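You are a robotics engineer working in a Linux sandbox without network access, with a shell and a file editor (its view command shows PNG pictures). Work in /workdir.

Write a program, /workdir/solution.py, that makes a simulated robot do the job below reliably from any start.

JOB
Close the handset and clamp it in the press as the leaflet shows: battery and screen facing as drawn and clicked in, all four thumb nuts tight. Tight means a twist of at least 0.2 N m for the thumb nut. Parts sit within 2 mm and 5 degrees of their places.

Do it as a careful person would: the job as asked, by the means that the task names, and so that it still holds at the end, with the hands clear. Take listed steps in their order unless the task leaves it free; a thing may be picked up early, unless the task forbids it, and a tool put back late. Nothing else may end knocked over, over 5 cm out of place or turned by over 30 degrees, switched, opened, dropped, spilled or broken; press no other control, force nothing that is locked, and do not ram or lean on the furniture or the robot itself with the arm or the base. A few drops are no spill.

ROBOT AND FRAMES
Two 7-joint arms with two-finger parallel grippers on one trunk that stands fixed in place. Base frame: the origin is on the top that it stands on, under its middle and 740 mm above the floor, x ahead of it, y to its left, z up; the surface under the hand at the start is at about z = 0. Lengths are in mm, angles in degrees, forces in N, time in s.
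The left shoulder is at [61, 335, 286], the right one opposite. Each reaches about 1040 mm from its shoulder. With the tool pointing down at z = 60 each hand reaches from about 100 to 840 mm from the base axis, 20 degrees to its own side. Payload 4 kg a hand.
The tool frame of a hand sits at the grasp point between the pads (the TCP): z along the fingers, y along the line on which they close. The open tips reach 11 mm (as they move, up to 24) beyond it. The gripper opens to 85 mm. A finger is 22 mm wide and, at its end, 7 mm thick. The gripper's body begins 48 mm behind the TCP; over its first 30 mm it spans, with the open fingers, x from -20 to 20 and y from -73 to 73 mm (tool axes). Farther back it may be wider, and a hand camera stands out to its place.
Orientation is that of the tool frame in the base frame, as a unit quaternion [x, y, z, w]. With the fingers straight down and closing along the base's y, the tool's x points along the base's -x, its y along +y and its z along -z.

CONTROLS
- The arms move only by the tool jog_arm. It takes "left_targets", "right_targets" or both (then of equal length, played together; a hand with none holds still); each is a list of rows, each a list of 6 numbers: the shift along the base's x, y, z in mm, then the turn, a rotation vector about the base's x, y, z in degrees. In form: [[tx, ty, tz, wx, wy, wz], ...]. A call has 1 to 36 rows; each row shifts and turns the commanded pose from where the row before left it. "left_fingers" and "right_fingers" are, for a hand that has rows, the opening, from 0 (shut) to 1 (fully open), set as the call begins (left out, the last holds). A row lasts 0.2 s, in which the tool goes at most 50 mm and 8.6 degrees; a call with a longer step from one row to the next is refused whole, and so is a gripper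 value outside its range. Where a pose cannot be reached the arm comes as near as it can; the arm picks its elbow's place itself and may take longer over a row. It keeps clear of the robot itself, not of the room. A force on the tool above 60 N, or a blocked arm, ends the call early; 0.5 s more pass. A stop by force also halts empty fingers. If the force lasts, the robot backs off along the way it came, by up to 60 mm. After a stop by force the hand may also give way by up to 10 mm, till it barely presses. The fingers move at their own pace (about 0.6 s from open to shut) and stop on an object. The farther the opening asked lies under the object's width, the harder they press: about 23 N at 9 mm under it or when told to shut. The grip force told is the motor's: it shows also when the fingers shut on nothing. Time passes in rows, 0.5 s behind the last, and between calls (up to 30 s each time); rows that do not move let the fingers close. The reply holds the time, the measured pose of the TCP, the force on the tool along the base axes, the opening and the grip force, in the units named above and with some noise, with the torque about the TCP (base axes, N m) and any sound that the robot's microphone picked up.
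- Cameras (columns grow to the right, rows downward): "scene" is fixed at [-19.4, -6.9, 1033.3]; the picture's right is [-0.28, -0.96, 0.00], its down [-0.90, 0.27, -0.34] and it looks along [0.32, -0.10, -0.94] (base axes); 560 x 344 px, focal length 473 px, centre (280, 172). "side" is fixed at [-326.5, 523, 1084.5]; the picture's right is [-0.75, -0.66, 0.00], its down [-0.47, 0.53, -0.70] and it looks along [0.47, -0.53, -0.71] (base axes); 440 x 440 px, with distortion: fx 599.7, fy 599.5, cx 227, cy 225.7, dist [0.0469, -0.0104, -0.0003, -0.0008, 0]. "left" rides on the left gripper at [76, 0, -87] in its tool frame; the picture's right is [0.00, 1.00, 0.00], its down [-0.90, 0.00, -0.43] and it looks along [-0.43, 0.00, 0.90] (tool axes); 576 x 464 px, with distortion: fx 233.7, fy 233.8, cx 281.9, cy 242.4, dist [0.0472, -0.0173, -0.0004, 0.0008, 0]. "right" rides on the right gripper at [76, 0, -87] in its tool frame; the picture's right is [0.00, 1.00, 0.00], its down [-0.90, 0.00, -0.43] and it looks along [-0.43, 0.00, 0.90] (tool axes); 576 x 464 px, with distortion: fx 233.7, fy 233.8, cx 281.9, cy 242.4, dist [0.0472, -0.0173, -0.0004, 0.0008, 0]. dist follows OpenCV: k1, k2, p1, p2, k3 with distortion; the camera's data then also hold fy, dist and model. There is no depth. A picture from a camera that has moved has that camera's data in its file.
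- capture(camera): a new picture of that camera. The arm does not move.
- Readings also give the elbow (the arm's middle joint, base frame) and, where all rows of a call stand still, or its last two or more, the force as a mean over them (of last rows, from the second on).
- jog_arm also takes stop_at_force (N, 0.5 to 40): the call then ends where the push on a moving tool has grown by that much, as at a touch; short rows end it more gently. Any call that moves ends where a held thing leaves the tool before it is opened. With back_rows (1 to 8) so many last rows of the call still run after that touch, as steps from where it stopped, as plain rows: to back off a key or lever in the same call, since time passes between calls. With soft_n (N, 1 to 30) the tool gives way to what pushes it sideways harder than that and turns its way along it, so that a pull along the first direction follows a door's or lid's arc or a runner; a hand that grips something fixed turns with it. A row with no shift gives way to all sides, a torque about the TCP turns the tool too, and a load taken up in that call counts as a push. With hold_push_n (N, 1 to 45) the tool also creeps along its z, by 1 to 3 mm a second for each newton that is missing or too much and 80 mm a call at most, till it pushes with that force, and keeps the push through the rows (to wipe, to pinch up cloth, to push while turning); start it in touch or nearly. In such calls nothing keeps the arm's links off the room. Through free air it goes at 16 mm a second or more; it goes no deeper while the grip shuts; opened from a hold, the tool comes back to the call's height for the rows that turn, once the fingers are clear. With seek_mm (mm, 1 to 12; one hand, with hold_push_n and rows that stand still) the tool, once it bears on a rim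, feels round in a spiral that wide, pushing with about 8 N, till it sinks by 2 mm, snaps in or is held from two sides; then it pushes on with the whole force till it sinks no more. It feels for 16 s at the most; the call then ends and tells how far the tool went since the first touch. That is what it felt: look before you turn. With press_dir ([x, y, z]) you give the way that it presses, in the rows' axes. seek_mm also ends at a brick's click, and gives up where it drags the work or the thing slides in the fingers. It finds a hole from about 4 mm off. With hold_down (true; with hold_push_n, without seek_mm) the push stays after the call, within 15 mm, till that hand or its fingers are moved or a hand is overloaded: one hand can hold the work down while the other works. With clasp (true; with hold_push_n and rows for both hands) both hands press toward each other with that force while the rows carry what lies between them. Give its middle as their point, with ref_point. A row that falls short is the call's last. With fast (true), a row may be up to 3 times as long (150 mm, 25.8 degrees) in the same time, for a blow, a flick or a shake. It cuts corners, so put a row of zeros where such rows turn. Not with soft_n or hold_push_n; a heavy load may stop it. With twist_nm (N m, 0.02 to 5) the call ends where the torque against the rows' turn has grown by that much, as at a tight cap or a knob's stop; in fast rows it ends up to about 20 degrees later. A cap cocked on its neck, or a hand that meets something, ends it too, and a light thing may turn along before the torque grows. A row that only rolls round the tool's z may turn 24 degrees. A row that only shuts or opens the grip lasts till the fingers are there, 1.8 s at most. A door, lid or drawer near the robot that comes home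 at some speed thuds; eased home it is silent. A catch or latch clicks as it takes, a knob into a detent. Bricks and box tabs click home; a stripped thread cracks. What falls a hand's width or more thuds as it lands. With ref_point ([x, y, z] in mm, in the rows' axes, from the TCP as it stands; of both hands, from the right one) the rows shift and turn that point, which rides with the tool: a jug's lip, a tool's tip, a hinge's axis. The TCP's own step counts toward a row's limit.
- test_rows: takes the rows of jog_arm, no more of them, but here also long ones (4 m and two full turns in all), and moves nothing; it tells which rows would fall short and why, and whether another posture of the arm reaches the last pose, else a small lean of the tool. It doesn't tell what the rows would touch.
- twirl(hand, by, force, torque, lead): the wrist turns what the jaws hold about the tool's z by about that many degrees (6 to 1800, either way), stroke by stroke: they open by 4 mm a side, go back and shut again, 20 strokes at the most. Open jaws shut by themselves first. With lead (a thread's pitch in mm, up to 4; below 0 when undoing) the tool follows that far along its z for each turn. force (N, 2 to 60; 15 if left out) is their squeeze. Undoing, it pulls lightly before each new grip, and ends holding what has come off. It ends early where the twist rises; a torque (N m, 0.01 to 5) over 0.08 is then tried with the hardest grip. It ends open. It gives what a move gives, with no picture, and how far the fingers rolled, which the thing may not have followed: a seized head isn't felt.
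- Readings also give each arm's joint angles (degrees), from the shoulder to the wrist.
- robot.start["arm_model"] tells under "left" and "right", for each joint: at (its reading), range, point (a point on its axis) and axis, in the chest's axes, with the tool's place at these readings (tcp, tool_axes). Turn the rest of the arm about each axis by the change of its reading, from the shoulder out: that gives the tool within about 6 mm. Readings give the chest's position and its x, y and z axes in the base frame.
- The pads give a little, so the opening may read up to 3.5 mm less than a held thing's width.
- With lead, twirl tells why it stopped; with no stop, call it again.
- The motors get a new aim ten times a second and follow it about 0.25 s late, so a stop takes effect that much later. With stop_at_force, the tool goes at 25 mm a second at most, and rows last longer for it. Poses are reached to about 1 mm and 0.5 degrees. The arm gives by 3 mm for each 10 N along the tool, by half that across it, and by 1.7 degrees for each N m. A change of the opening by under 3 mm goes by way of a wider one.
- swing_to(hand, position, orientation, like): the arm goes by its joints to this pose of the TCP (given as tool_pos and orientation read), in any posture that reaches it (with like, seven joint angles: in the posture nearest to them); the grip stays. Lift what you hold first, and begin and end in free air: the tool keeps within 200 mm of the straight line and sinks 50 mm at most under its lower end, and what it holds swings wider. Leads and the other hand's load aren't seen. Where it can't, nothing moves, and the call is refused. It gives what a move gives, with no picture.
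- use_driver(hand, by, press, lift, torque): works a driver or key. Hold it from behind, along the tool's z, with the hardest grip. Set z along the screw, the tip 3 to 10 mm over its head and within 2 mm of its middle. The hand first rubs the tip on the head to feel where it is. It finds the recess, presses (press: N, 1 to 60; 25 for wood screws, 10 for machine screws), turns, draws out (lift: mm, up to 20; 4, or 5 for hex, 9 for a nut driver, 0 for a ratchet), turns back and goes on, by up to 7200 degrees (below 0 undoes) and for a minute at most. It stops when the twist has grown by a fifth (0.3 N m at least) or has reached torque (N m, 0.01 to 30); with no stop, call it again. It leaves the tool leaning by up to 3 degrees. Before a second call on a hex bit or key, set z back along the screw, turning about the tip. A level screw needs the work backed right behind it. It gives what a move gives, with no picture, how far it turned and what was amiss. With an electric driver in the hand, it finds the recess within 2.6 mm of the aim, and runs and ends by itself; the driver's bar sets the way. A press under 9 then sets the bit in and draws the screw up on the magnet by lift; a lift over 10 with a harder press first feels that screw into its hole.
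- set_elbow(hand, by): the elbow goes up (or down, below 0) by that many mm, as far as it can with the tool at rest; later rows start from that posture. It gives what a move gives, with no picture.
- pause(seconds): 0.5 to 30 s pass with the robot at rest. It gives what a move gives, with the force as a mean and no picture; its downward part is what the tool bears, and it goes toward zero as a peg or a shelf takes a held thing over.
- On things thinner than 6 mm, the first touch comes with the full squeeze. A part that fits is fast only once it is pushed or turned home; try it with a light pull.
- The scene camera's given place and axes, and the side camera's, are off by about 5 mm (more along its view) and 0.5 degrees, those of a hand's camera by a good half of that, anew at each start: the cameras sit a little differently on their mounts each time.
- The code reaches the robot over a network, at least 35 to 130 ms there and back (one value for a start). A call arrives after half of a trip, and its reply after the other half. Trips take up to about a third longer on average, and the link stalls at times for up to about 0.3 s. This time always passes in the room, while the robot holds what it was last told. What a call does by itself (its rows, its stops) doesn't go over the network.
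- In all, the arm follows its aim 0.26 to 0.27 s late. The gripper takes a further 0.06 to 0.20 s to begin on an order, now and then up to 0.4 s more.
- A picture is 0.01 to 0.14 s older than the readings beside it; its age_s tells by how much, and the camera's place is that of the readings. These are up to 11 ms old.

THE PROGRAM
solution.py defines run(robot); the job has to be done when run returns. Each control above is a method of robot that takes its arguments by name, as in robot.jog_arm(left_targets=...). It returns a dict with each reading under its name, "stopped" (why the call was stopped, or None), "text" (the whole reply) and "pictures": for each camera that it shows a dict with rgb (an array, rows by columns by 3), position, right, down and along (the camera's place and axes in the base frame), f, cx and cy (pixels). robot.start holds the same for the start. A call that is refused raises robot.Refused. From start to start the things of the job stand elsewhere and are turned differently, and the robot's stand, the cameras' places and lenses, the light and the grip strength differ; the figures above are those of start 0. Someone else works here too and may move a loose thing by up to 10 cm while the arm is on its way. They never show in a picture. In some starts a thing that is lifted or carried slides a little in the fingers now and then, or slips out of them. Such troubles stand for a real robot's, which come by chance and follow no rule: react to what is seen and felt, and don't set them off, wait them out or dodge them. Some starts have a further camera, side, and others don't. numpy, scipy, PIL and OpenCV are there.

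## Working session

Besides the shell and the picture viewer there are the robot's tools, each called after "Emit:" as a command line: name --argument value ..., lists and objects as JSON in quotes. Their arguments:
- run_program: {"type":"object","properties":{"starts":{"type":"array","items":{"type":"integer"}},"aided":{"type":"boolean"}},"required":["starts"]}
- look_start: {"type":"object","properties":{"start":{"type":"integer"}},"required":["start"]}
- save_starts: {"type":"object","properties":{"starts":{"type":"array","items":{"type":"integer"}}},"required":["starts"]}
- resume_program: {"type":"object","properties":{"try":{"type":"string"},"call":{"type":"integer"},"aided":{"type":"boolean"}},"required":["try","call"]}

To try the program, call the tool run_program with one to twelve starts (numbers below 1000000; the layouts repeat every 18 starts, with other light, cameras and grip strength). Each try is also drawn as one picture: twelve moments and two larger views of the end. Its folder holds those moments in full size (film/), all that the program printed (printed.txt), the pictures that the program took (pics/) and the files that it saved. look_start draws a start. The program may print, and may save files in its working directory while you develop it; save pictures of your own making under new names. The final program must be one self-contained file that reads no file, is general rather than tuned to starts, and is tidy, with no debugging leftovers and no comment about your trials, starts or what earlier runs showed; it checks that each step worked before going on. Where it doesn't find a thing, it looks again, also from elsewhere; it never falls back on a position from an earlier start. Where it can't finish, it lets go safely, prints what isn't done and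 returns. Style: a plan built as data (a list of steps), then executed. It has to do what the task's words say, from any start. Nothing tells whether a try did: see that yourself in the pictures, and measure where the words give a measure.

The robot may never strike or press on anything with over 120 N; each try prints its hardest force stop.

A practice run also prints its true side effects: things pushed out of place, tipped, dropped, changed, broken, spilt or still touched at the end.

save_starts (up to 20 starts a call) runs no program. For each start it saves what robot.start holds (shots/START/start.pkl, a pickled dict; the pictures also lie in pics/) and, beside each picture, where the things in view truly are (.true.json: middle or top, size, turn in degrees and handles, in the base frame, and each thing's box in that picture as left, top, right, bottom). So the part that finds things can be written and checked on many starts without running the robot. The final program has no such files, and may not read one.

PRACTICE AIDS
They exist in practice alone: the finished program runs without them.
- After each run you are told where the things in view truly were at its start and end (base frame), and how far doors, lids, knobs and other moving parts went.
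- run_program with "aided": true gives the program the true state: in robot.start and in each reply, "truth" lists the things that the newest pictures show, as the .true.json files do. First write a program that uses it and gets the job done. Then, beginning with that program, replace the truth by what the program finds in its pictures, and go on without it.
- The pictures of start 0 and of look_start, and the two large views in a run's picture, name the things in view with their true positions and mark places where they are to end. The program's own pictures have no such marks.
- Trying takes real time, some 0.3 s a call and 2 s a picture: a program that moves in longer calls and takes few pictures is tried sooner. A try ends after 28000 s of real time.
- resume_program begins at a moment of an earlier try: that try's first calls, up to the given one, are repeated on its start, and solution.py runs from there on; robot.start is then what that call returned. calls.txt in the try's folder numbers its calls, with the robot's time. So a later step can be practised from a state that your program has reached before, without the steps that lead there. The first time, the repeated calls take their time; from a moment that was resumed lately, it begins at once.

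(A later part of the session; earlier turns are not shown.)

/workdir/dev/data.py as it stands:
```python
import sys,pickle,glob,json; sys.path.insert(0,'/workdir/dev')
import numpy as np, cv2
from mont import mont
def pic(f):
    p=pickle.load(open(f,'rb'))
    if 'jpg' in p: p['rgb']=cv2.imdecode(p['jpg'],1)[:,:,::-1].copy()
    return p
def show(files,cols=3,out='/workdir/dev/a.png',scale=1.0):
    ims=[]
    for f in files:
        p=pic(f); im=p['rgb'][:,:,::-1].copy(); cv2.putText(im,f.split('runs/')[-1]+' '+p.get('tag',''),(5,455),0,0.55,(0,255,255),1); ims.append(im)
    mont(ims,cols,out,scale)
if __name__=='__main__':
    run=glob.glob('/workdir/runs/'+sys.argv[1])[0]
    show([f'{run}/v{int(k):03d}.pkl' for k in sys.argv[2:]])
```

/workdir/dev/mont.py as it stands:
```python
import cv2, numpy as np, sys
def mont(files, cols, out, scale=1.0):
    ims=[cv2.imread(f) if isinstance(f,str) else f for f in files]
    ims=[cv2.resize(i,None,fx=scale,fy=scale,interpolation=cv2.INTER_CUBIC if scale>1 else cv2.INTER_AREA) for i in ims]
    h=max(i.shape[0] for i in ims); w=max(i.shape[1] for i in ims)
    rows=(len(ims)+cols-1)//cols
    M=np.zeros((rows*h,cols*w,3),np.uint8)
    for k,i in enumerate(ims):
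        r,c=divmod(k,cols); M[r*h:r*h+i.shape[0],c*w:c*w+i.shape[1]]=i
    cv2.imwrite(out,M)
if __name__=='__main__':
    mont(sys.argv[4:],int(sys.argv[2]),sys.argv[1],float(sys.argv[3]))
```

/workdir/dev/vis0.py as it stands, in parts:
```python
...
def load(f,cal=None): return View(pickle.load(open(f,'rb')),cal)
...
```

```bash
cd /workdir; ls runs/010_start2 runs/011_start0; cat dev/xlib.py | head -80; ls -la runs/012_start0 | head -20
```

```text
runs/010_start2:
calls.txt
film.png
printed.txt
solution.py

runs/011_start0:
calls.txt
film
film.png
pics
printed.txt
solution.py
start.pkl
v000.pkl
v001.pkl
v002.pkl
v003.pkl
v004.pkl
v005.pkl
v006.pkl
v007.pkl
v008.pkl
import numpy as np, cv2, pickle, time
from scipy.spatial.transform import Rotation as Rot
np.set_printoptions(precision=2, suppress=True, linewidth=200)
DOWN = Rot.from_quat([0,1,0,0])
def ori(yaw=0, pitch=0, roll=0):
    return Rot.from_euler('z',yaw,degrees=True)*Rot.from_euler('y',-pitch,degrees=True)*Rot.from_euler('x',roll,degrees=True)*DOWN
class X:
    def __init__(s, robot):
        s.r=robot; s.last=robot.start; s.n=0; s.K={h:Kin(robot.start,h) for h in ('left','right')} if 'arm_model' in robot.start else {h:Kin(ST,h) for h in ('left','right')}
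    def pos(s,h): return np.array(s.last[h+'_tool_pos'],float)
    def rot(s,h): return Rot.from_quat(s.last[h+'_orientation'])
    def show(s,h,tag=''):
        l=s.last
        e=(s.rot(h)*DOWN.inv()).as_rotvec(degrees=True)
        print(tag,'t',l['clock'],h,l[h+'_tool_pos'],e,'F',l[h+'_contact_force'],'T',l[h+'_ft_torque'],'gap',l[h+'_finger_gap'],l[h+'_grasp_force'],'J',l[h+'_joint angles'],'STOP' if l['stopped'] else '',l['stopped'] or '', [x for x in l['text'].split('\n') if not x.startswith(('left_','right_','clock','chest','left joints','right joints'))])
    def jog(s,h,rows,fingers=None,**kw):
        a={h+'_targets':[[float(v) for v in r] for r in rows]}
        if fingers is not None: a[h+'_fingers']=float(np.clip(fingers/85,0,1))
        s.last=s.r.jog_arm(**a,**kw); return s.last
    def go(s,h,p=None,R=None,fingers=None,step=35,**kw):
        p=s.pos(h) if p is None else np.array(p,float); R=s.rot(h) if R is None else R
        d=p-s.pos(h); w=(R*s.rot(h).inv()).as_rotvec(degrees=True)
        n=int(max(1,np.ceil(np.linalg.norm(d)/step),np.ceil(np.linalg.norm(w)/8)))
        rows=[list(d/n)+list(w/n)]*n
        while rows:
            s.jog(h,rows[:36],fingers,**kw); rows=rows[36:]
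            if s.last['stopped']: break
        return s.last
    def snap(s,cam,name):
        r=s.r.capture(camera=cam); p=r['pictures'][cam]
        d={k:(np.array(v) if k=='rgb' else v) for k,v in p.items()}
        d['read']={k:v for k,v in r.items() if k not in('pictures',)}
        pickle.dump(d,open(name+'.pkl','wb')); cv2.imwrite(name+'.png',d['rgb'][:,:,::-1]); return d
    def swing(s,h,p,R,tag='swing',swivel=0):
        q=s.K[h].ik(p,R,swivel=swivel)
        try:
            s.last=s.r.swing_to(hand=h,position=[float(v) for v in p],orientation=[float(v) for v in R.as_quat()],like=[float(v) for v in q]); s.show(h,tag); print('   want',q); s.cmd=(np.array(p,float),R); return True
        except s.r.Refused as e: print(tag,'REFUSED',p,q,e); return False
def rodrigues(axis, a):
    x,y,z=axis; K=np.array([[0,-z,y],[z,0,-x],[-y,x,0]])
    return np.eye(3)+np.sin(a)*K+(1-np.cos(a))*K@K
class Kin:
    def __init__(s,start,h):
        m=start['arm_model'][h]; C=np.array(start['chest axes']).T; o=np.array(start['chest position'])
        s.at=np.array(m['at']); s.lim=np.array(m['range']); s.pt=np.array(m['point'])@C.T+o
        s.ax=np.array(m['axis'])@C.T; s.ax/=np.linalg.norm(s.ax,axis=1)[:,None]
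        s.tcp=C@m['tcp']+o; s.R=Rot.from_matrix(C@np.array(m['tool_axes']).T).as_matrix(); s.foot=s.pt[0,:2]; s.sign=s.ax[0,2]
    def fk(s,q):
        R=np.eye(3); t=np.zeros(3); P=[];A=[]
        for i in range(7):
            P.append(R@s.pt[i]+t); A.append(R@s.ax[i])
            r=rodrigues(s.ax[i],np.radians(q[i]-s.at[i])); t=t+R@(s.pt[i]-r@s.pt[i]); R=R@r
        return R@s.tcp+t,R@s.R,np.array(P),np.array(A)
    def ik(s,p,R,seed=None,swivel=0):
        R=R.as_matrix(); p=np.array(p,float)
        if seed is None:
            w=p-310*R[:,2]; az=np.degrees(np.arctan2(*(w[:2]-s.foot)[::-1]))
            rel=np.degrees(np.arctan2(-R[0,1],R[1,1]))-az
            seed=[s.sign*az,25,0,105,0,50,(s.sign*rel)%360-180]
        q=np.array(seed,float); q[2]=swivel; F=[0,1,3,4,5,6]
        for i in range(40):
            t,Rq,P,A=s.fk(q); e=np.r_[p-t,300*Rot.from_matrix(R@Rq.T).as_rotvec()]
            if np.abs(e).max()<0.3: q=(q+180)%360-180; return q
            J=np.r_[np.cross(A,t-P).T,300*A.T][:,F]
            d=np.degrees(np.linalg.solve(J.T@J+100*np.eye(6),J.T@e)); q[F]+=d*min(1,25/np.abs(d).max())
        return None
Z=[0]*6
def D(g): return float(np.interp(g,[0,14,20,33,45,59,70,85],[24,24.1,24.2,23.3,21.7,19.2,16.4,11.1]))
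class Y(X):
    h='right'
    def sync(s): s.cmd=(s.pos(s.h),s.rot(s.h))
    def to(s,p=None,R=None,fingers=None,step=35,tail=0,**kw):
        if not hasattr(s,'cmd'): s.sync()
        p=s.cmd[0].copy() if p is None else np.array([s.cmd[0][i] if v is None else v for i,v in enumerate(p)],float); R=s.cmd[1] if R is None else R
        d=p-s.cmd[0]; w=(R*s.cmd[1].inv()).as_rotvec(degrees=True)
        n=int(max(1,np.ceil(np.linalg.norm(d)/step),np.ceil(np.linalg.norm(w)/8)))
        rows=[list(d/n)+list(w/n)]*n+[Z]*tail
        while rows:
            s.jog(s.h,rows[:36],fingers,**kw); rows=rows[36:]
            if s.last['stopped']: break
total 11612
drwxr-xr-x  4 agent agent    4096 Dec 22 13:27 .
drwxr-xr-x 30 agent agent    4096 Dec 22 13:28 ..
-rw-r--r--  1 agent agent    1667 Jan  1  1970 calls.txt
drwxr-xr-x  2 agent agent    4096 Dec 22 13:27 film
-rw-r--r--  1 agent agent 1601895 Jan  1  1970 film.png
-rw-r--r--  1 agent agent   10838 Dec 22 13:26 log.txt
drwxr-xr-x  2 agent agent    4096 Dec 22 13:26 pics
-rw-r--r--  1 agent agent       0 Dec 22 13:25 printed.txt
-rw-r--r--  1 agent agent   23672 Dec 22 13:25 solution.py
-rw-r--r--  1 agent agent 2769751 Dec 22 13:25 start.pkl
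-rw-r--r--  1 agent agent    3100 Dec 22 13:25 things.pkl
-rw-r--r--  1 agent agent  321457 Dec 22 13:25 v000.pkl
-rw-r--r--  1 agent agent  333448 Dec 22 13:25 v001.pkl
-rw-r--r--  1 agent agent  348037 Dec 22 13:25 v002.pkl
-rw-r--r--  1 agent agent  336825 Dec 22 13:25 v003.pkl
-rw-r--r--  1 agent agent  342481 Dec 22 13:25 v004.pkl
-rw-r--r--  1 agent agent  338458 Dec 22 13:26 v005.pkl
-rw-r--r--  1 agent agent  304231 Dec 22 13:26 v006.pkl
-rw-r--r--  1 agent agent  326954 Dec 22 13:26 v007.pkl
```

```bash
cd /workdir; for r in 006 007 008 009 010; do echo == $r; cut -c1-260 runs/${r}_start2/printed.txt | sed 's/ J \[[^]]*\]//' | head -42; done | cut -c1-230 | head -170
```

```text
== 006
swing t 15.2 left [330.4, 400.2, 300.0] [ -0.12  -0.12 -20.04] F [-0.8, -0.5, 0.7] T [0.01, -0.01, 0.05] gap 85.1 0.1   []
   want [ -14.74   -2.74    0.    110.65   -0.01   72.1  -145.24]
swing t 30.4 right [345.6, -104.8, 199.9] [-0.23  0.11  0.  ] F [0.0, -0.3, 0.3] T [-0.01, 0.01, -0.02] gap 85.1 0.1   []
   want [ 38.03  14.79   0.   110.84   0.    54.37 141.95]
pole t 32.5 right [300.1, -99.0, 120.7] [ 0.24 49.9   0.  ] F [-0.5, -0.1, -0.2] T [0.05, -0.01, 0.02] gap 85.1 0.1   []
swing t 35.0 right [299.8, -99.9, 199.8] [-0.11  0.    0.34] F [-0.4, 0.0, -0.1] T [0.01, 0.04, -0.01] gap 85.1 0.1   []
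   want [ 43.5   11.09   0.   115.89   0.    53.01 136.48]
p2 t 51.3 right [100.5, -109.9, 130.5] [-7.91  7.78 90.08] F [0.3, -0.5, -0.6] T [-0.03, -0.02, -0.04] gap 85.1 0.0   []
   want [  81.4    13.64    0.    132.05    2.12   44.22 -173.07]
swing t 67.6 right [299.9, -100.0, 200.3] [ 0.    0.   -0.23] F [-0.7, -0.1, 0.1] T [-0.02, 0.01, -0.01] gap 85.1 0.0   []
   want [ 43.5   11.09   0.   115.89   0.    53.01 136.48]
b t 70.7 right [299.7, -330.1, 150.0] [  8.68  49.44 -18.66] F [-0.4, 0.4, 0.1] T [0.01, -0.05, -0.04] gap 85.1 0.0   []
   want [-10.16  41.76   0.   101.16  -7.55  86.69 174.06]
swing t 74.1 right [350.0, -49.5, 200.2] [0.11 0.   0.23] F [-0.1, -0.1, 0.2] T [-0.02, -0.01, 0.01] gap 85.1 0.1   []
   want [ 43.76  19.5    0.   103.88   0.    56.62 136.22]
look t 81.0 left [349.5, 149.9, 220.3] [-46.9  -46.5  -80.85] F [-0.1, 0.1, 0.2] T [0.03, -0.03, -0.01] gap 85.1 0.0   []
   want [-17.04  25.69   0.   131.79 -62.76  68.63 -23.16]
turn t 84.3 right [350.5, -49.7, 199.3] [ 0.13 -0.25 89.84] F [0.2, -0.3, -0.5] T [0.01, -0.01, -0.03] gap 85.1 0.1   []
turn t 85.9 right [347.7, -50.4, 199.7] [ -0.14  -0.41 112.02] F [-0.2, 0.2, 0.3] T [0.03, 0.01, -0.02] gap 85.1 0.1   ['right hand out of reach, approached as far as the arm can: row 4 (row 4: joint 6, 7 at its
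swing t 92.8 left [330.1, 400.3, 299.9] [  0.     0.12 -20.04] F [0.4, 0.3, 0.0] T [0.03, -0.01, 0.02] gap 85.1 0.0   []
   want [ -14.74   -2.74    0.    110.65   -0.01   72.1  -145.24]
swing t 98.8 right [300.3, -330.2, 150.4] [  3.7   19.79 -19.79] F [-0.7, 0.0, 0.9] T [0.01, 0.0, -0.04] gap 85.1 0.0   []
   want [ -6.38  19.49   0.   120.76  -5.38  59.34 169.9 ]
 t 100.3 right [293.8, -307.3, 88.8] [ -0.81  -4.03 -20.16] F [0.0, 0.4, -0.1] T [-0.03, 0.02, 0.0] gap 85.1 0.1   ['right hand out of reach, approached as far as the arm can: row 4 (row 4: joint 4 at its end (1 is
 t 101.8 right [293.0, -307.5, 88.9] [ -0.69  -4.03 -20.16] F [0.2, -0.7, 0.1] T [0.02, -0.01, 0.02] gap 85.1 0.0   ['right hand out of reach, approached as far as the arm can: row 1 (row 1: joint 4 at its end (1
 t 102.7 right [294.8, -307.6, 88.8] [ -1.15  -4.72 -20.16] F [-0.5, 0.0, 0.2] T [-0.01, 0.02, 0.0] gap 85.1 0.0   ['right hand out of reach, approached as far as the arm can: row 1 (row 1: joint 4 at its end (1
swing t 106.2 right [249.6, -330.3, 149.6] [  3.47  19.79 -19.79] F [0.4, -0.5, 0.6] T [0.03, 0.02, -0.05] gap 85.1 0.1   []
   want [ -7.48  14.37   0.   129.12  -5.14  56.18 171.08]
81 -10 35 [153, -330, 24] every row is in reach
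81 -40 35 [153, -330, 24] right hand would fall short: row 2 (row 2: the arm would meet the robot's body; short by 126.0 mm and 1.0 degrees; another posture of the arm reaches the last pose)
81 -60 45 [153, -330, 24] right hand would fall short: row 1, 2 (row 1: the arm would meet the robot's body; short by 12.0 mm and 6.0 degrees; no clear posture reaches the last pose from here; it does with the tool turned by [-11.
81 -10 50 [153, -330, 24] every row is in reach
95 -10 35 [167, -330, 24] every row is in reach
95 -40 35 [167, -330, 24] every row is in reach
95 -60 45 [167, -330, 24] right hand would fall short: row 2 (row 2: the arm would meet the robot's body; short by 126.0 mm and 0.0 degrees; another posture of the arm reaches the last pose)
95 -10 50 [167, -330, 24] every row is in reach
120 -10 35 [192, -330, 24] every row is in reach
120 -40 35 [192, -330, 24] every row is in reach
120 -60 45 [192, -330, 24] every row is in reach
120 -10 50 [192, -330, 24] every row is in reach
swing t 110.7 right [149.7, -99.8, 149.8] [-4.    9.53 44.72] F [-0.1, 0.1, 0.0] T [0.0, 0.0, 0.04] gap 85.1 0.0   []
   want [ 64.18  13.04   0.   127.01  -4.3   49.49 163.87]
== 007
swing t 16.3 left [300.3, 480.4, 299.9] [-0.12 -0.12 20.17] F [-0.8, -0.5, 0.7] T [0.01, -0.01, 0.05] gap 85.1 0.1   []
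   want [ -32.2    -2.19    0.    110.12   -0.01   72.07 -167.77]
swing t 31.4 right [345.0, -104.9, 150.2] [-0.11  0.23 -0.11] F [0.0, -0.3, 0.3] T [-0.01, 0.01, -0.02] gap 85.1 0.1   []
   want [ 38.03  19.6    0.   115.51   0.    44.89 141.95]
blue at 38.2 [280.0, 15.7, 33.9] [-0.1  0.2 -0.2] F [0.1, 0.3, -0.9] T [-0.03, 0.0, 0.01] gap 71.3 0.0 []
grip 39.7 [279.9, 15.7, 34.4] [-0.2 -0.1 -0.2] F [-0.5, -0.2, 1.0] T [-0.02, 0.04, -0.02] gap 59.3 37.2 []
lift 40.7 [281.8, 14.5, 80.0] [ 0.   0.1 -0.1] F [0.0, 0.3, 0.6] T [0.0, 0.04, -0.01] gap 59.3 36.9 []
over 46.0 [345.3, -104.9, 53.5] [ 0.   0.1 -0.1] F [-0.4, 0.0, -0.1] T [-0.01, 0.0, 0.03] gap 59.3 37.4 []
down 47.5 [344.8, -104.5, 49.5] [0.  0.2 0. ] F [0.2, -1.1, 1.1] T [0.02, 0.06, 0.06] gap 59.3 37.2 ["stopped in row 5 (right hand): the force on the tool changed by as much as was asked; the commanded pose now lies on the row's l
  bottom z 29.599999999999994
open 48.5 [344.9, -104.4, 49.4] [0.  0.2 0. ] F [-0.4, 0.6, 0.0] T [-0.02, 0.01, 0.01] gap 66.1 0.1 []
hand at 57.0 [425.7, 14.4, 34.8] [0.1 0.1 0. ] F [-0.8, -0.7, -0.1] T [0.0, -0.03, -0.02] gap 70.9 0.1 []
grip 58.2 [425.8, 14.4, 34.8] [0.  0.1 0. ] F [-0.1, 0.0, 0.1] T [-0.02, -0.01, 0.02] gap 58.9 31.2 []
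lift 59.1 [426.4, 14.4, 80.8] [0.1 0.1 0. ] F [0.1, -0.4, -0.2] T [0.04, 0.01, 0.02] gap 58.9 30.5 []
over 62.5 [345.0, -105.2, 54.4] [0.1 0.1 0. ] F [0.8, -0.4, -0.4] T [0.02, 0.02, 0.01] gap 58.9 30.3 []
down 65.1 [344.2, -105.3, 40.7] [0.  0.1 0. ] F [0.9, 0.4, 0.2] T [0.0, 0.04, 0.12] gap 58.9 30.6 ["stopped in row 9 (right hand): the force on the tool changed by as much as was asked; the commanded pose now lies on the row's lin
  bottom z 20.0
open 66.6 [344.2, -106.0, 40.7] [0.  0.1 0. ] F [-0.5, 0.3, 0.1] T [-0.03, 0.01, -0.04] gap 65.8 0.1 []
bat at 75.8 [353.1, 180.2, 39.1] [0.  0.2 0. ] F [-0.3, 0.6, -0.1] T [0.06, 0.03, -0.03] gap 45.2 0.0 []
grip 77.5 [353.1, 180.3, 39.3] [0.  0.2 0. ] F [0.2, -0.6, -0.2] T [0.01, -0.02, 0.01] gap 32.3 36.8 []
lift 78.4 [353.0, 179.2, 83.3] [0.  0.2 0. ] F [-0.7, 0.3, -0.4] T [0.01, -0.01, 0.0] gap 32.3 36.7 []
over 81.7 [339.1, -113.2, 58.7] [0.  0.2 0. ] F [0.4, -0.1, -0.5] T [0.0, -0.01, 0.01] gap 32.3 36.7 []
down 83.8 [339.2, -113.1, 49.6] [0.  0.1 0. ] F [-1.0, -0.3, 1.7] T [-0.02, -0.01, 0.02] gap 32.3 36.6 ["stopped in row 8 (right hand): the force on the tool changed by as much as was asked; the commanded pose now lies on the row'
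  bottom z 24.800000000000004
open 85.2 [339.1, -113.1, 49.5] [-0.1  0.2  0. ] F [0.1, 0.3, 0.0] T [0.0, -0.02, -0.02] gap 40.1 0.1 []
push3 90.4 [338.7, -112.9, 50.9] [-0.1  0.1  0. ] F [0.4, 0.6, 1.3] T [-0.03, 0.0, 0.01] gap 0.0 27.7 ["stopped in row 9 (right hand): the force on the tool changed by as much as was asked; the commanded pose now lies on the row's
  tip z 26.9
push8 92.9 [339.6, -112.9, 49.5] [-0.1  0.1  0. ] F [-0.3, 0.3, 0.5] T [0.04, -0.01, 0.03] gap 0.0 27.9 ['heard: snap', "stopped in row 6 (right hand): the force on the tool changed by as much as was asked; the commanded pose now 
  tip z 25.5
push15 95.6 [338.5, -113.3, 49.4] [-0.1  0.1  0. ] F [-0.9, 0.1, 1.6] T [0.0, -0.03, -0.02] gap 0.0 27.8 ["stopped in row 7 (right hand): the force on the tool changed by as much as was asked; the commanded pose now lies on the ro
  tip z 25.4
push25 98.9 [338.7, -112.8, 49.4] [0. 0. 0.] F [-1.3, -0.8, 3.0] T [0.0, 0.01, -0.01] gap 0.0 28.2 ["stopped in row 10 (right hand): the force on the tool changed by as much as was asked; the commanded pose now lies on the row's l
  tip z 25.4
scr at 108.5 [278.9, 104.3, 33.1] [0.  0.1 0.1] F [0.5, 1.1, -0.4] T [0.01, 0.0, 0.01] gap 71.1 0.0 []
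grip 110.2 [278.8, 104.3, 33.3] [0.1 0.1 0.1] F [0.0, 0.2, -1.0] T [0.0, 0.0, -0.04] gap 59.0 37.1 []
lift 111.2 [278.3, 103.1, 79.3] [0.1 0.1 0. ] F [0.8, 0.3, -1.4] T [0.01, 0.01, -0.01] gap 59.0 37.5 []
over 117.2 [345.8, -104.8, 52.9] [0.  0.1 0.1] F [0.4, 0.7, -0.8] T [0.01, 0.01, 0.0] gap 59.0 37.4 []
down 118.3 [345.5, -105.9, 50.5] [0.1 0.  0.1] F [-0.9, 0.5, -0.8] T [0.03, 0.0, -0.01] gap 59.0 37.7 ["stopped in row 3 (right hand): the force on the tool changed by as much as was asked; the commanded pose now lies on the row's
  bottom z 30.299999999999997
open 119.5 [345.6, -105.8, 50.5] [0.1 0.  0. ] F [-0.4, -0.5, 0.0] T [0.02, -0.02, 0.01] gap 66.1 0.1 []
push3 124.8 [344.8, -105.4, 53.8] [-0.1  0.1  0. ] F [0.0, -0.1, -0.4] T [0.02, 0.04, 0.0] gap 0.1 29.9 ['heard: snap', "stopped in row 7 (right hand): the force on the tool changed by as much as was asked; the commanded pose now 
  tip z 29.799999999999997
== 008
True
red at 143.1 [427.5, 104.0, 35.0] [ 0.1 -0.3  0. ] F [0.8, 0.0, -0.7] T [-0.01, 0.01, 0.0] gap 71.2 0.0 []
grip 144.8 [427.2, 105.3, 35.3] [ 0.1 -0.3  0. ] F [0.2, -0.3, -0.2] T [-0.01, 0.0, -0.02] gap 58.8 37.2 []
lift 145.8 [427.6, 106.1, 79.5] [ 0.1 -0.2  0. ] F [-0.7, -0.2, -0.4] T [0.02, 0.03, -0.03] gap 58.8 37.2 []
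over 151.6 [346.1, -105.5, 55.4] [ 0.1 -0.3 -0.1] F [0.9, 0.3, -0.3] T [-0.04, 0.0, -0.01] gap 58.8 37.2 []
down 154.0 [345.8, -105.2, 51.0] [ 0.1 -0.3 -0.1] F [-0.1, -0.2, 0.9] T [-0.01, -0.02, 0.0] gap 58.8 37.3 ["stopped in row 9 (right hand): the force on the tool changed by as much as was asked; the commanded pose now lies on the r
  bottom z 30.799999999999997
open 155.2 [345.8, -105.2, 50.9] [ 0.1 -0.3 -0.1] F [0.0, -0.7, 0.0] T [0.02, 0.01, -0.03] gap 66.0 0.1 []
s0 at 166.3 [345.7, -382.5, 35.0] [  0.    0.1 -90. ] F [0.1, 0.6, -0.6] T [0.0, 0.01, 0.0] gap 32.0 0.1 []
grip 167.5 [345.7, -382.3, 35.0] [  0.    0.1 -90. ] F [0.4, -0.2, -0.6] T [0.02, -0.01, 0.02] gap 12.9 31.6 []
over 173.6 [397.0, -152.9, 83.4] [  0.    0.1 -90. ] F [0.0, -0.5, 0.3] T [0.0, -0.02, 0.01] gap 12.9 32.1 []
 t 173.6 right [397.0, -152.9, 83.4] [  0.     0.13 -90.  ] F [0.0, -0.5, 0.3] T [0.0, -0.02, 0.01] gap 12.9 32.1   []
enter 175.4 [397.7, -152.2, 78.0] [  0.    0.1 -90. ] F [-0.5, -0.3, -0.3] T [-0.02, 0.01, 0.02] gap 12.9 31.2 ["stopped in row 6 (right hand): the force on the tool changed by as much as was asked; the commanded pose now lies on 
  bottom z 47.9
seek 186.7 [396.6, -152.0, 44.7] [  0.5  -0.3 -90. ] F [0.3, -0.1, 1.8] T [-0.03, 0.0, 0.02] gap 12.9 31.5 ['the right tool went since the first touch: [-0.9, -0.2, 0.0]', 'stopped in row 3 (right hand): it sank and bears again, o
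, 26.7, 70.7]
right_elbow: [259.9, -205.3, 631.0]
right joints allow a turn about the tool's z of: [300.0, -180.0]
the right tool went since the first touch: [-0.9, -0.2, 0.0]
chest position: [-0.0, 0.2, 285.8]
chest axes: [[1.0, 0.0, 0.0], [0.0, 1.0, 0.0], [0.0, 0.0, 1.0]]
stopped in row 3 (right hand): it sank and bears again, or is held from two sides; the commanded pose is now the measured one
  bottom z 14.600000000000001
down 187.7 [396.6, -152.0, 44.7] [  0.5  -0.3 -90. ] F [-0.1, 0.5, 0.0] T [0.02, 0.0, 0.0] gap 12.9 31.1 ["stopped in row 1 (right hand): the force on the tool changed by as much as was asked; the commanded pose now lies on the ro
  bottom z 14.600000000000001
up 189.8 [396.5, -151.6, 100.0] [  0.6  -0.3 -90. ] F [0.0, 0.2, -0.2] T [0.0, -0.04, 0.0] gap 21.0 0.0 []
s1 at 198.1 [464.4, -100.2, 36.7] [ 0.  -0.2  0. ] F [-2.4, -0.2, 12.3] T [-0.26, 0.04, -0.06] gap 32.4 0.8 []
grip 199.1 [463.6, -101.1, 30.6] [-0.1 -0.2  0. ] F [-0.2, 0.4, 0.3] T [-0.01, -0.01, 0.0] gap 4.9 0.0 []
over 207.1 [398.7, -56.6, 82.9] [  0.3  -0.3 -90.2] F [-0.8, 0.1, -0.3] T [0.01, 0.01, -0.01] gap 4.9 0.0 []
 t 207.1 right [398.7, -56.6, 82.9] [  0.25  -0.25 -90.16] F [-0.8, 0.1, -0.3] T [0.01, 0.01, -0.01] gap 4.9 0.0   []
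enter 209.6 [398.1, -56.0, 73.5] [  0.1  -0.1 -90.2] F [0.1, -0.1, 0.2] T [0.01, -0.02, 0.04] gap 4.9 0.1 ["stopped in row 9 (right hand): the force on the tool changed by as much as was asked; the commanded pose now lies on the r
  bottom z 43.4
seek 226.8 [397.7, -56.7, 73.7] [  0.3  -0.5 -90.2] F [1.2, -1.9, 5.0] T [0.01, -0.03, -0.02] gap 4.1 0.0 ['the right tool went since the first touch: [-0.6, -0.7, 0.1]']
ue: [0.01, -0.03, -0.02]
right_finger_gap: 4.1
right_grasp_force: 0.0
right_joint angles: [45.1, 34.8, 8.6, 107.6, -7.2, 37.9, 57.4]
right_elbow: [232.6, -163.4, 630.3]
right joints allow a turn about the tool's z of: [290.0, -180.0]
the right tool went since the first touch: [-0.6, -0.7, 0.1]
chest position: [-0.0, 0.2, 285.8]
chest axes: [[1.0, 0.0, 0.0001], [0.0, 1.0, 0.0], [-0.0001, 0.0, 1.0]]
== 009
seek 323.4 [293.2, -57.0, 76.7] [  0.1   0.1 -90.6] F [-0.5, 1.0, 1.0] T [0.11, 0.0, 0.02] gap 24.3 37.1 ['the right tool went since the first touch: [0.0, 0.0, 0.0]', 'stopped in row 3 (right hand): it sank and bears again, or is
  bottom z 48.91538461538462
twirl {'by': 360, 'lead': 1.0, 'torque': 0.3} 345.9 [293.0, -56.2, 76.1] [ 0.   0.1 89.4] F [-0.5, 0.9, -0.1] T [-0.01, -0.01, 0.0] gap 37.4 0.1 ['fingers rolled: 360.0', 'strokes: 3']
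   bottom 48.31538461538461 [79.0, 32.9, 41.2, 122.1, -35.9, 37.7, -103.4] : [[1.0, 0.0, 0.0], [0.0, 1.0, 0.0], [0.0, 0.0, 1.0]]
fingers rolled: 360.0
strokes: 3
twirl {'by': 1080, 'lead': 1.0, 'torque': 0.3} 406.3 [293.1, -56.2, 73.7] [-0.5 -0.3  9.3] F [0.4, 0.6, 0.1] T [0.01, -0.02, -0.02] gap 37.4 0.1 ['fingers rolled: 800.0', 'strokes: 5']
   bottom 45.91538461538462 [87.4, 37.7, 53.9, 122.6, -45.7, 42.8, -173.8] : [[1.0, 0.0, 0.0], [0.0, 1.0, 0.0], [0.0, 0.0, 1.0]]
fingers rolled: 800.0
strokes: 5
twirl {'by': 1080, 'lead': 1.0, 'torque': 0.3} 478.4 [293.3, -56.4, 71.2] [-0.1  0.3  9.1] F [-0.7, -0.1, 0.1] T [-0.01, 0.01, 0.0] gap 35.6 0.2 ['fingers rolled: 900.0', 'strokes: 6']
   bottom 43.41538461538462 [85.8, 37.6, 52.5, 122.3, -45.7, 42.8, -173.8] : [[1.0, 0.0, 0.0], [0.0, 1.0, 0.0], [0.0, 0.0, 1.0]]
fingers rolled: 900.0
strokes: 6
twirl {'by': 1080, 'lead': 1.0, 'torque': 0.3} 511.9 [293.0, -56.3, 70.6] [  0.4  -0.1 109.3] F [-0.4, -0.2, 0.4] T [0.0, 0.01, -0.01] gap 35.6 0.1 ['fingers rolled: 132.0', 'strokes: 4', 'stopped: the twist at the wrist rose to t
   bottom 42.81538461538461 [67.1, 30.3, 24.3, 122.2, -23.7, 32.0, -96.1] : [[1.0, 0.0, 0.0], [0.0, 1.0, 0.0], [0.0, 0.0, 1.0]]
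fingers rolled: 132.0
strokes: 4
stopped: the twist at the wrist rose to the torque asked for
twirl {'by': 1080, 'lead': 1.0, 'torque': 0.3} 523.3 [292.9, -56.3, 70.6] [  0.4  -0.3 104.8] F [-0.1, 0.1, 0.2] T [-0.01, 0.01, -0.02] gap 35.6 0.1 ['fingers rolled: 1.0', 'strokes: 2', 'stopped: the twist at the wrist rose to th
   bottom 42.81538461538461 [67.9, 30.4, 25.5, 122.3, -24.9, 32.1, -99.3] : [[1.0, 0.0, 0.0], [0.0, 1.0, 0.0], [0.0, 0.0, 1.0]]
fingers rolled: 1.0
strokes: 2
stopped: the twist at the wrist rose to the torque asked for
== 010
lean 319.0 [293.2, -57.0, 76.8] [  0.1   0.1 -90.2] F [-0.3, -0.6, -0.3] T [-0.02, 0.0, 0.02] gap 24.3 37.0 []
roll 195 322.3 [293.2, -56.5, 76.3] [ 0.  -0.1 75. ] F [-0.8, 2.4, -1.8] T [0.18, 0.01, 0.04] gap 24.3 37.2 []
    bottom 48.5 [95.8, 47.4, 71.8, 122.9, -57.7, 55.8, -95.2]
pull 323.7 [293.0, -56.3, 76.4] [-0.1  0.  75. ] F [-1.0, 0.0, -0.1] T [0.16, 0.0, -0.03] gap 24.3 37.1 ["stopped in row 4 (right hand): the force on the tool changed by as much as was asked; the commanded pose now lies on the row
    bottom 48.6 [95.8, 47.4, 71.8, 122.8, -57.6, 55.8, -95.3]
roll -245.2 328.9 [293.7, -57.2, 76.4] [  0.1  -0.1 -39.9] F [0.1, 0.8, 0.5] T [0.02, 0.0, 0.01] gap 35.5 0.0 []
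    bottom 48.6 [8.8, 45.3, -61.1, 119.8, 54.9, 49.5, 36.8]
grip 330.1 [293.5, -57.2, 76.4] [  0.1   0.  -39.9] F [-0.1, -0.9, 3.2] T [-0.03, 0.08, -0.03] gap 26.0 33.0 []
roll 300 334.6 [293.9, -56.4, 75.7] [ 0.2  0.1 20.3] F [-1.1, 0.8, -0.8] T [0.05, 0.07, -0.02] gap 26.0 32.4 []
    bottom 47.9 [97.3, 52.2, 77.8, 122.8, -61.4, 62.0, -145.7]
roll -296.3 339.8 [293.7, -56.9, 75.9] [  0.2  -0.1 -43.4] F [-0.3, 1.0, 0.4] T [0.01, -0.02, 0.0] gap 34.9 0.0 []
    bottom 48.1 [10.0, 43.9, -58.8, 120.0, 53.4, 47.7, 34.6]
grip 341.2 [293.5, -57.2, 76.0] [  0.   -0.1 -43.4] F [-0.2, -2.3, 3.7] T [0.0, 0.0, -0.01] gap 24.1 37.3 []
roll 300 345.7 [293.4, -56.7, 75.1] [ 0.2 -0.2 16.1] F [-2.5, -2.9, -0.7] T [-0.08, 0.1, 0.03] gap 24.1 37.1 []
    bottom 47.3 [99.6, 62.1, 88.4, 123.2, -67.1, 73.9, -143.9]
```

```bash
cd /workdir/dev; cat > q2.py <<'E'
from ds import *
for s in range(36):
    st=pickle.load(open(f'../shots/{s}/start.pkl','rb'))
    if s<18 or s in (18,19,20): print(s,np.int32(st['right_tool_pos']),np.int32(st['right_joint angles']),np.int32(st['left_tool_pos']),np.int32(st['left_joint angles']),np.round(st['chest position']), list(st['pictures']))
print(st['arm_model']['right']['range']); print(st['text'])
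E
python q2.py; cat ../runs/012_start0/calls.txt | head
```

```text
0 [ 535 -454  288] [  16   32   53   77  -25   82 -143] [538  72 289] [ 14  36 -27  62  15  84 141] [  0.   0. 286.] ['scene', 'right', 'left', 'side']
1 [ 395 -460  291] [  10    9   37  101   -5   71 -151] [376  -3 256] [ 47  23   1  87   0  70 134] [  0.   0. 286.] ['scene', 'right', 'left', 'side']
2 [ 498 -373  312] [  38   29   71   84  -27   85 -146] [459  23 247] [ 36  29  -1  78   0  72 142] [ -0.   0. 286.] ['scene', 'right', 'left', 'side']
3 [ 469 -274  299] [-39  36 -81  88  36  86 136] [438 139 316] [  4  18 -30  85   9  78 144] [  0.   0. 286.] ['scene', 'right', 'left', 'side']
4 [ 454 -298  296] [-45  38 -87  92  38  86 136] [444 116 318] [  7  21 -31  81  11  80 140] [  0.   0. 286.] ['scene', 'right', 'left', 'side']
5 [ 434 -150  276] [ -3  20 -39  92  13  72 141] [416 195 338] [-26  20 -65  88  18  83 139] [ -0.   0. 286.] ['scene', 'right', 'left', 'side']
6 [ 475 -408  263] [  26   23   53   94  -19   72 -148] [456  60 260] [ 21  26 -20  81   9  72 137] [ -0.  -0. 286.] ['scene', 'right', 'left', 'side']
7 [  62 -677  321] [-79   5  11  98  -1  76 -88] [376  -9 250] [ 48  23   2  86   0  69 133] [ -0.  -0. 286.] ['scene', 'right', 'left', 'side']
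8 [ 438 -320  273] [-50  42 -92  98  42  85 133] [454  67 244] [ 20  27 -20  84   9  69 137] [ -0.  -0. 286.] ['scene', 'right', 'left', 'side']
9 [ 421 -185  322] [-14  16 -47  90  12  78 145] [431 160 327] [  0  16 -33  86   9  80 146] [  0.  -0. 286.] ['scene', 'right', 'left', 'side']
10 [ 440 -131  321] [  0  20 -38  83  12  80 140] [462 286 287] [-40  31 -73  91  30  80 143] [ -0.  -0. 286.] ['scene', 'right', 'left', 'side']
11 [ 486 -395  247] [  27   25   53   94  -21   70 -149] [457  42 265] [ 23  28 -19  78   9  74 136] [ -0.  -0. 286.] ['scene', 'right', 'left', 'side']
12 [ 382 -256  346] [122 -29  76  98  29  89 131] [451  86 241] [ 16  25 -23  87  10  68 138] [  0.   0. 286.] ['scene', 'right', 'left', 'side']
13 [ 496 -221  300] [-23  32 -62  81  28  82 140] [430 161 295] [ -6  19 -41  90  13  75 142] [  0.  -0. 286.] ['scene', 'right', 'left', 'side']
14 [ 444 -313  311] [-49  37 -90  91  37  88 138] [367  79 322] [ 24  13 -18  89   4  78 136] [  0.  -0. 286.] ['scene', 'right', 'left', 'side']
15 [ 398 -483  326] [  13   10   46   94   -7   78 -146] [375 -21 276] [ 43  24  -6  81   2  74 129] [ -0.   0. 286.] ['scene', 'right', 'left', 'side']
16 [  64 -801  277] [-83  23   9  82  -4  74 -86] [536 -85 292] [ 36  50 -16  31  12  98 134] [  0.  -0. 286.] ['scene', 'right', 'left', 'side']
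17 [ 527 -433  251] [  18   31   51   85  -24   75 -145] [364  92 348] [ 25  11 -15  87   3  82 139] [ -0.  -0. 286.] ['scene', 'right', 'left', 'side']
18 [ 462 -286  264] [-42  41 -85  94  41  83 132] [537  77 312] [ 14  35 -26  60  14  87 142] [ -0.  -0. 286.] ['scene', 'right', 'left', 'side']
19 [ 457 -597  243] [ -20   26   20   85   -9   70 -137] [373 -47 280] [ 53  26   5  77  -2  76 131] [  0.  -0. 286.] ['scene', 'right', 'left', 'side']
20 [ 353 -293  347] [111 -32  66 102  29  91 131] [540  59 308] [ 18  36 -23  57  13  88 142] [ -0.  -0. 286.] ['scene', 'right', 'left', 'side']
[[-175.0, 175.0], [-126.0, 126.0], [-175.0, 175.0], [2.0, 145.0], [-175.0, 175.0], [-117.0, 117.0], [-175.0, 175.0]]
clock: 0.0
left_tool_pos: [538.6, 74.0, 340.6]
left_orientation: [-0.001, 1.0, 0.0, 0.0]
left_contact_force: [0.8, -0.5, 0.1]
left_ft_torque: [0.0, 0.0, 0.03]
left_finger_gap: 85.2
left_grasp_force: 0.2
left_joint angles: [17.3, 34.8, -23.5, 54.5, 13.2, 92.9, 143.7]
left_elbow: [289.4, 264.8, 632.9]
right_tool_pos: [470.9, -394.4, 248.6]
right_orientation: [-0.001, 1.0, 0.0, 0.0]
right_contact_force: [-0.3, 0.3, -0.2]
right_ft_torque: [-0.03, 0.02, 0.04]
right_finger_gap: 85.4
right_grasp_force: 0.1
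right_joint angles: [40.1, 33.5, 78.1, 98.0, -33.7, 76.8, -135.6]
right_elbow: [247.9, -188.4, 633.4]
chest position: [0.0, -0.1, 285.7]
chest axes: [[1.0, 0.0004, 0.0], [-0.0004, 1.0, 0.0], [0.0, 0.0, 1.0]]
1 3.4 s jog_arm
2 12.9 s swing_to
3 13.7 s jog_arm
4 13.8 s capture
5 15.4 s jog_arm
6 15.5 s capture
7 19.3 s jog_arm
8 19.4 s capture
9 21.5 s jog_arm
10 21.6 s capture
```

```bash
cd /workdir/dev; python - <<'E'
import json
for t in json.load(open('../shots/0/pics/000_scene.true.json'))['things'][:30]: print({k:v for k,v in t.items() if k!='box'})
E
cp a_core.py a_core.bak; cp b_parts.py b_parts.bak; cp c_see.py c_see.bak
```

```text
{'name': 'press base', 'centre': [345.0, -105.0, 25.0], 'size': [128.0, 160.0, 50.0], 'yaw': -90.0, 'tilt': 0, 'foot_top_z': [0.0, 50.0]}
{'name': 'blue silicone pad', 'centre': [278.0, 20.0, 16.0], 'size': [59.0, 124.0, 4.0], 'yaw': -87.0, 'tilt': 0, 'foot_top_z': [14.0, 18.0]}
{'name': 'red silicone pad', 'centre': [420.0, 118.0, 17.0], 'size': [59.0, 124.0, 5.0], 'yaw': -87.0, 'tilt': 0, 'foot_top_z': [14.0, 19.0]}
{'name': 'open handset', 'centre': [425.0, 28.0, 17.0], 'size': [59.0, 124.0, 7.0], 'yaw': -87.0, 'tilt': 0, 'foot_top_z': [14.0, 21.0]}
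{'name': 'press plate', 'centre': [403.0, -300.0, 22.0], 'size': [118.0, 144.0, 34.0], 'yaw': -99.0, 'tilt': 0, 'foot_top_z': [5.0, 39.0]}
{'name': 'stop sleeve', 'centre': [262.0, -195.0, 15.0], 'size': [14.0, 14.0, 19.0], 'yaw': -117.0, 'tilt': 0, 'foot_top_z': [5.0, 24.0]}
{'name': 'stop sleeve', 'centre': [194.0, -283.0, 7.0], 'size': [14.0, 14.0, 19.0], 'yaw': 82.0, 'tilt': 90, 'foot_top_z': [-3.0, 16.0]}
{'name': 'stop sleeve', 'centre': [286.0, -304.0, 15.0], 'size': [14.0, 14.0, 19.0], 'yaw': 47.0, 'tilt': 0, 'foot_top_z': [5.0, 24.0]}
{'name': 'stop sleeve', 'centre': [447.0, -417.0, 10.0], 'size': [14.0, 14.0, 19.0], 'yaw': -161.0, 'tilt': 0, 'foot_top_z': [0.0, 19.0]}
{'name': 'long battery', 'centre': [342.0, 188.0, 16.0], 'size': [33.0, 80.0, 4.0], 'yaw': -87.0, 'tilt': 0, 'foot_top_z': [14.0, 18.0]}
{'name': 'new screen', 'centre': [273.0, 110.0, 16.0], 'size': [59.0, 124.0, 4.0], 'yaw': -87.0, 'tilt': 0, 'foot_top_z': [14.0, 18.0]}
{'name': 'thumb nut', 'centre': [225.0, -401.0, 13.0], 'size': [26.0, 26.0, 15.0], 'yaw': 144.0, 'tilt': 0, 'foot_top_z': [5.0, 20.0]}
{'name': 'thumb nut', 'centre': [106.0, -137.0, 8.0], 'size': [26.0, 26.0, 15.0], 'yaw': -44.0, 'tilt': 0, 'foot_top_z': [0.0, 15.0]}
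{'name': 'thumb nut', 'centre': [169.0, -84.0, 8.0], 'size': [26.0, 26.0, 15.0], 'yaw': 9.0, 'tilt': 0, 'foot_top_z': [0.0, 15.0]}
{'name': 'thumb nut', 'centre': [147.0, -311.0, 8.0], 'size': [26.0, 26.0, 15.0], 'yaw': 63.0, 'tilt': 0, 'foot_top_z': [0.0, 15.0]}
{'name': 'leaflet', 'centre': [614.0, -105.0, 133.0], 'size': [420.0, 193.0, 265.0], 'yaw': -90.0, 'tilt': 0, 'foot_top_z': [0.0, 265.0]}
```

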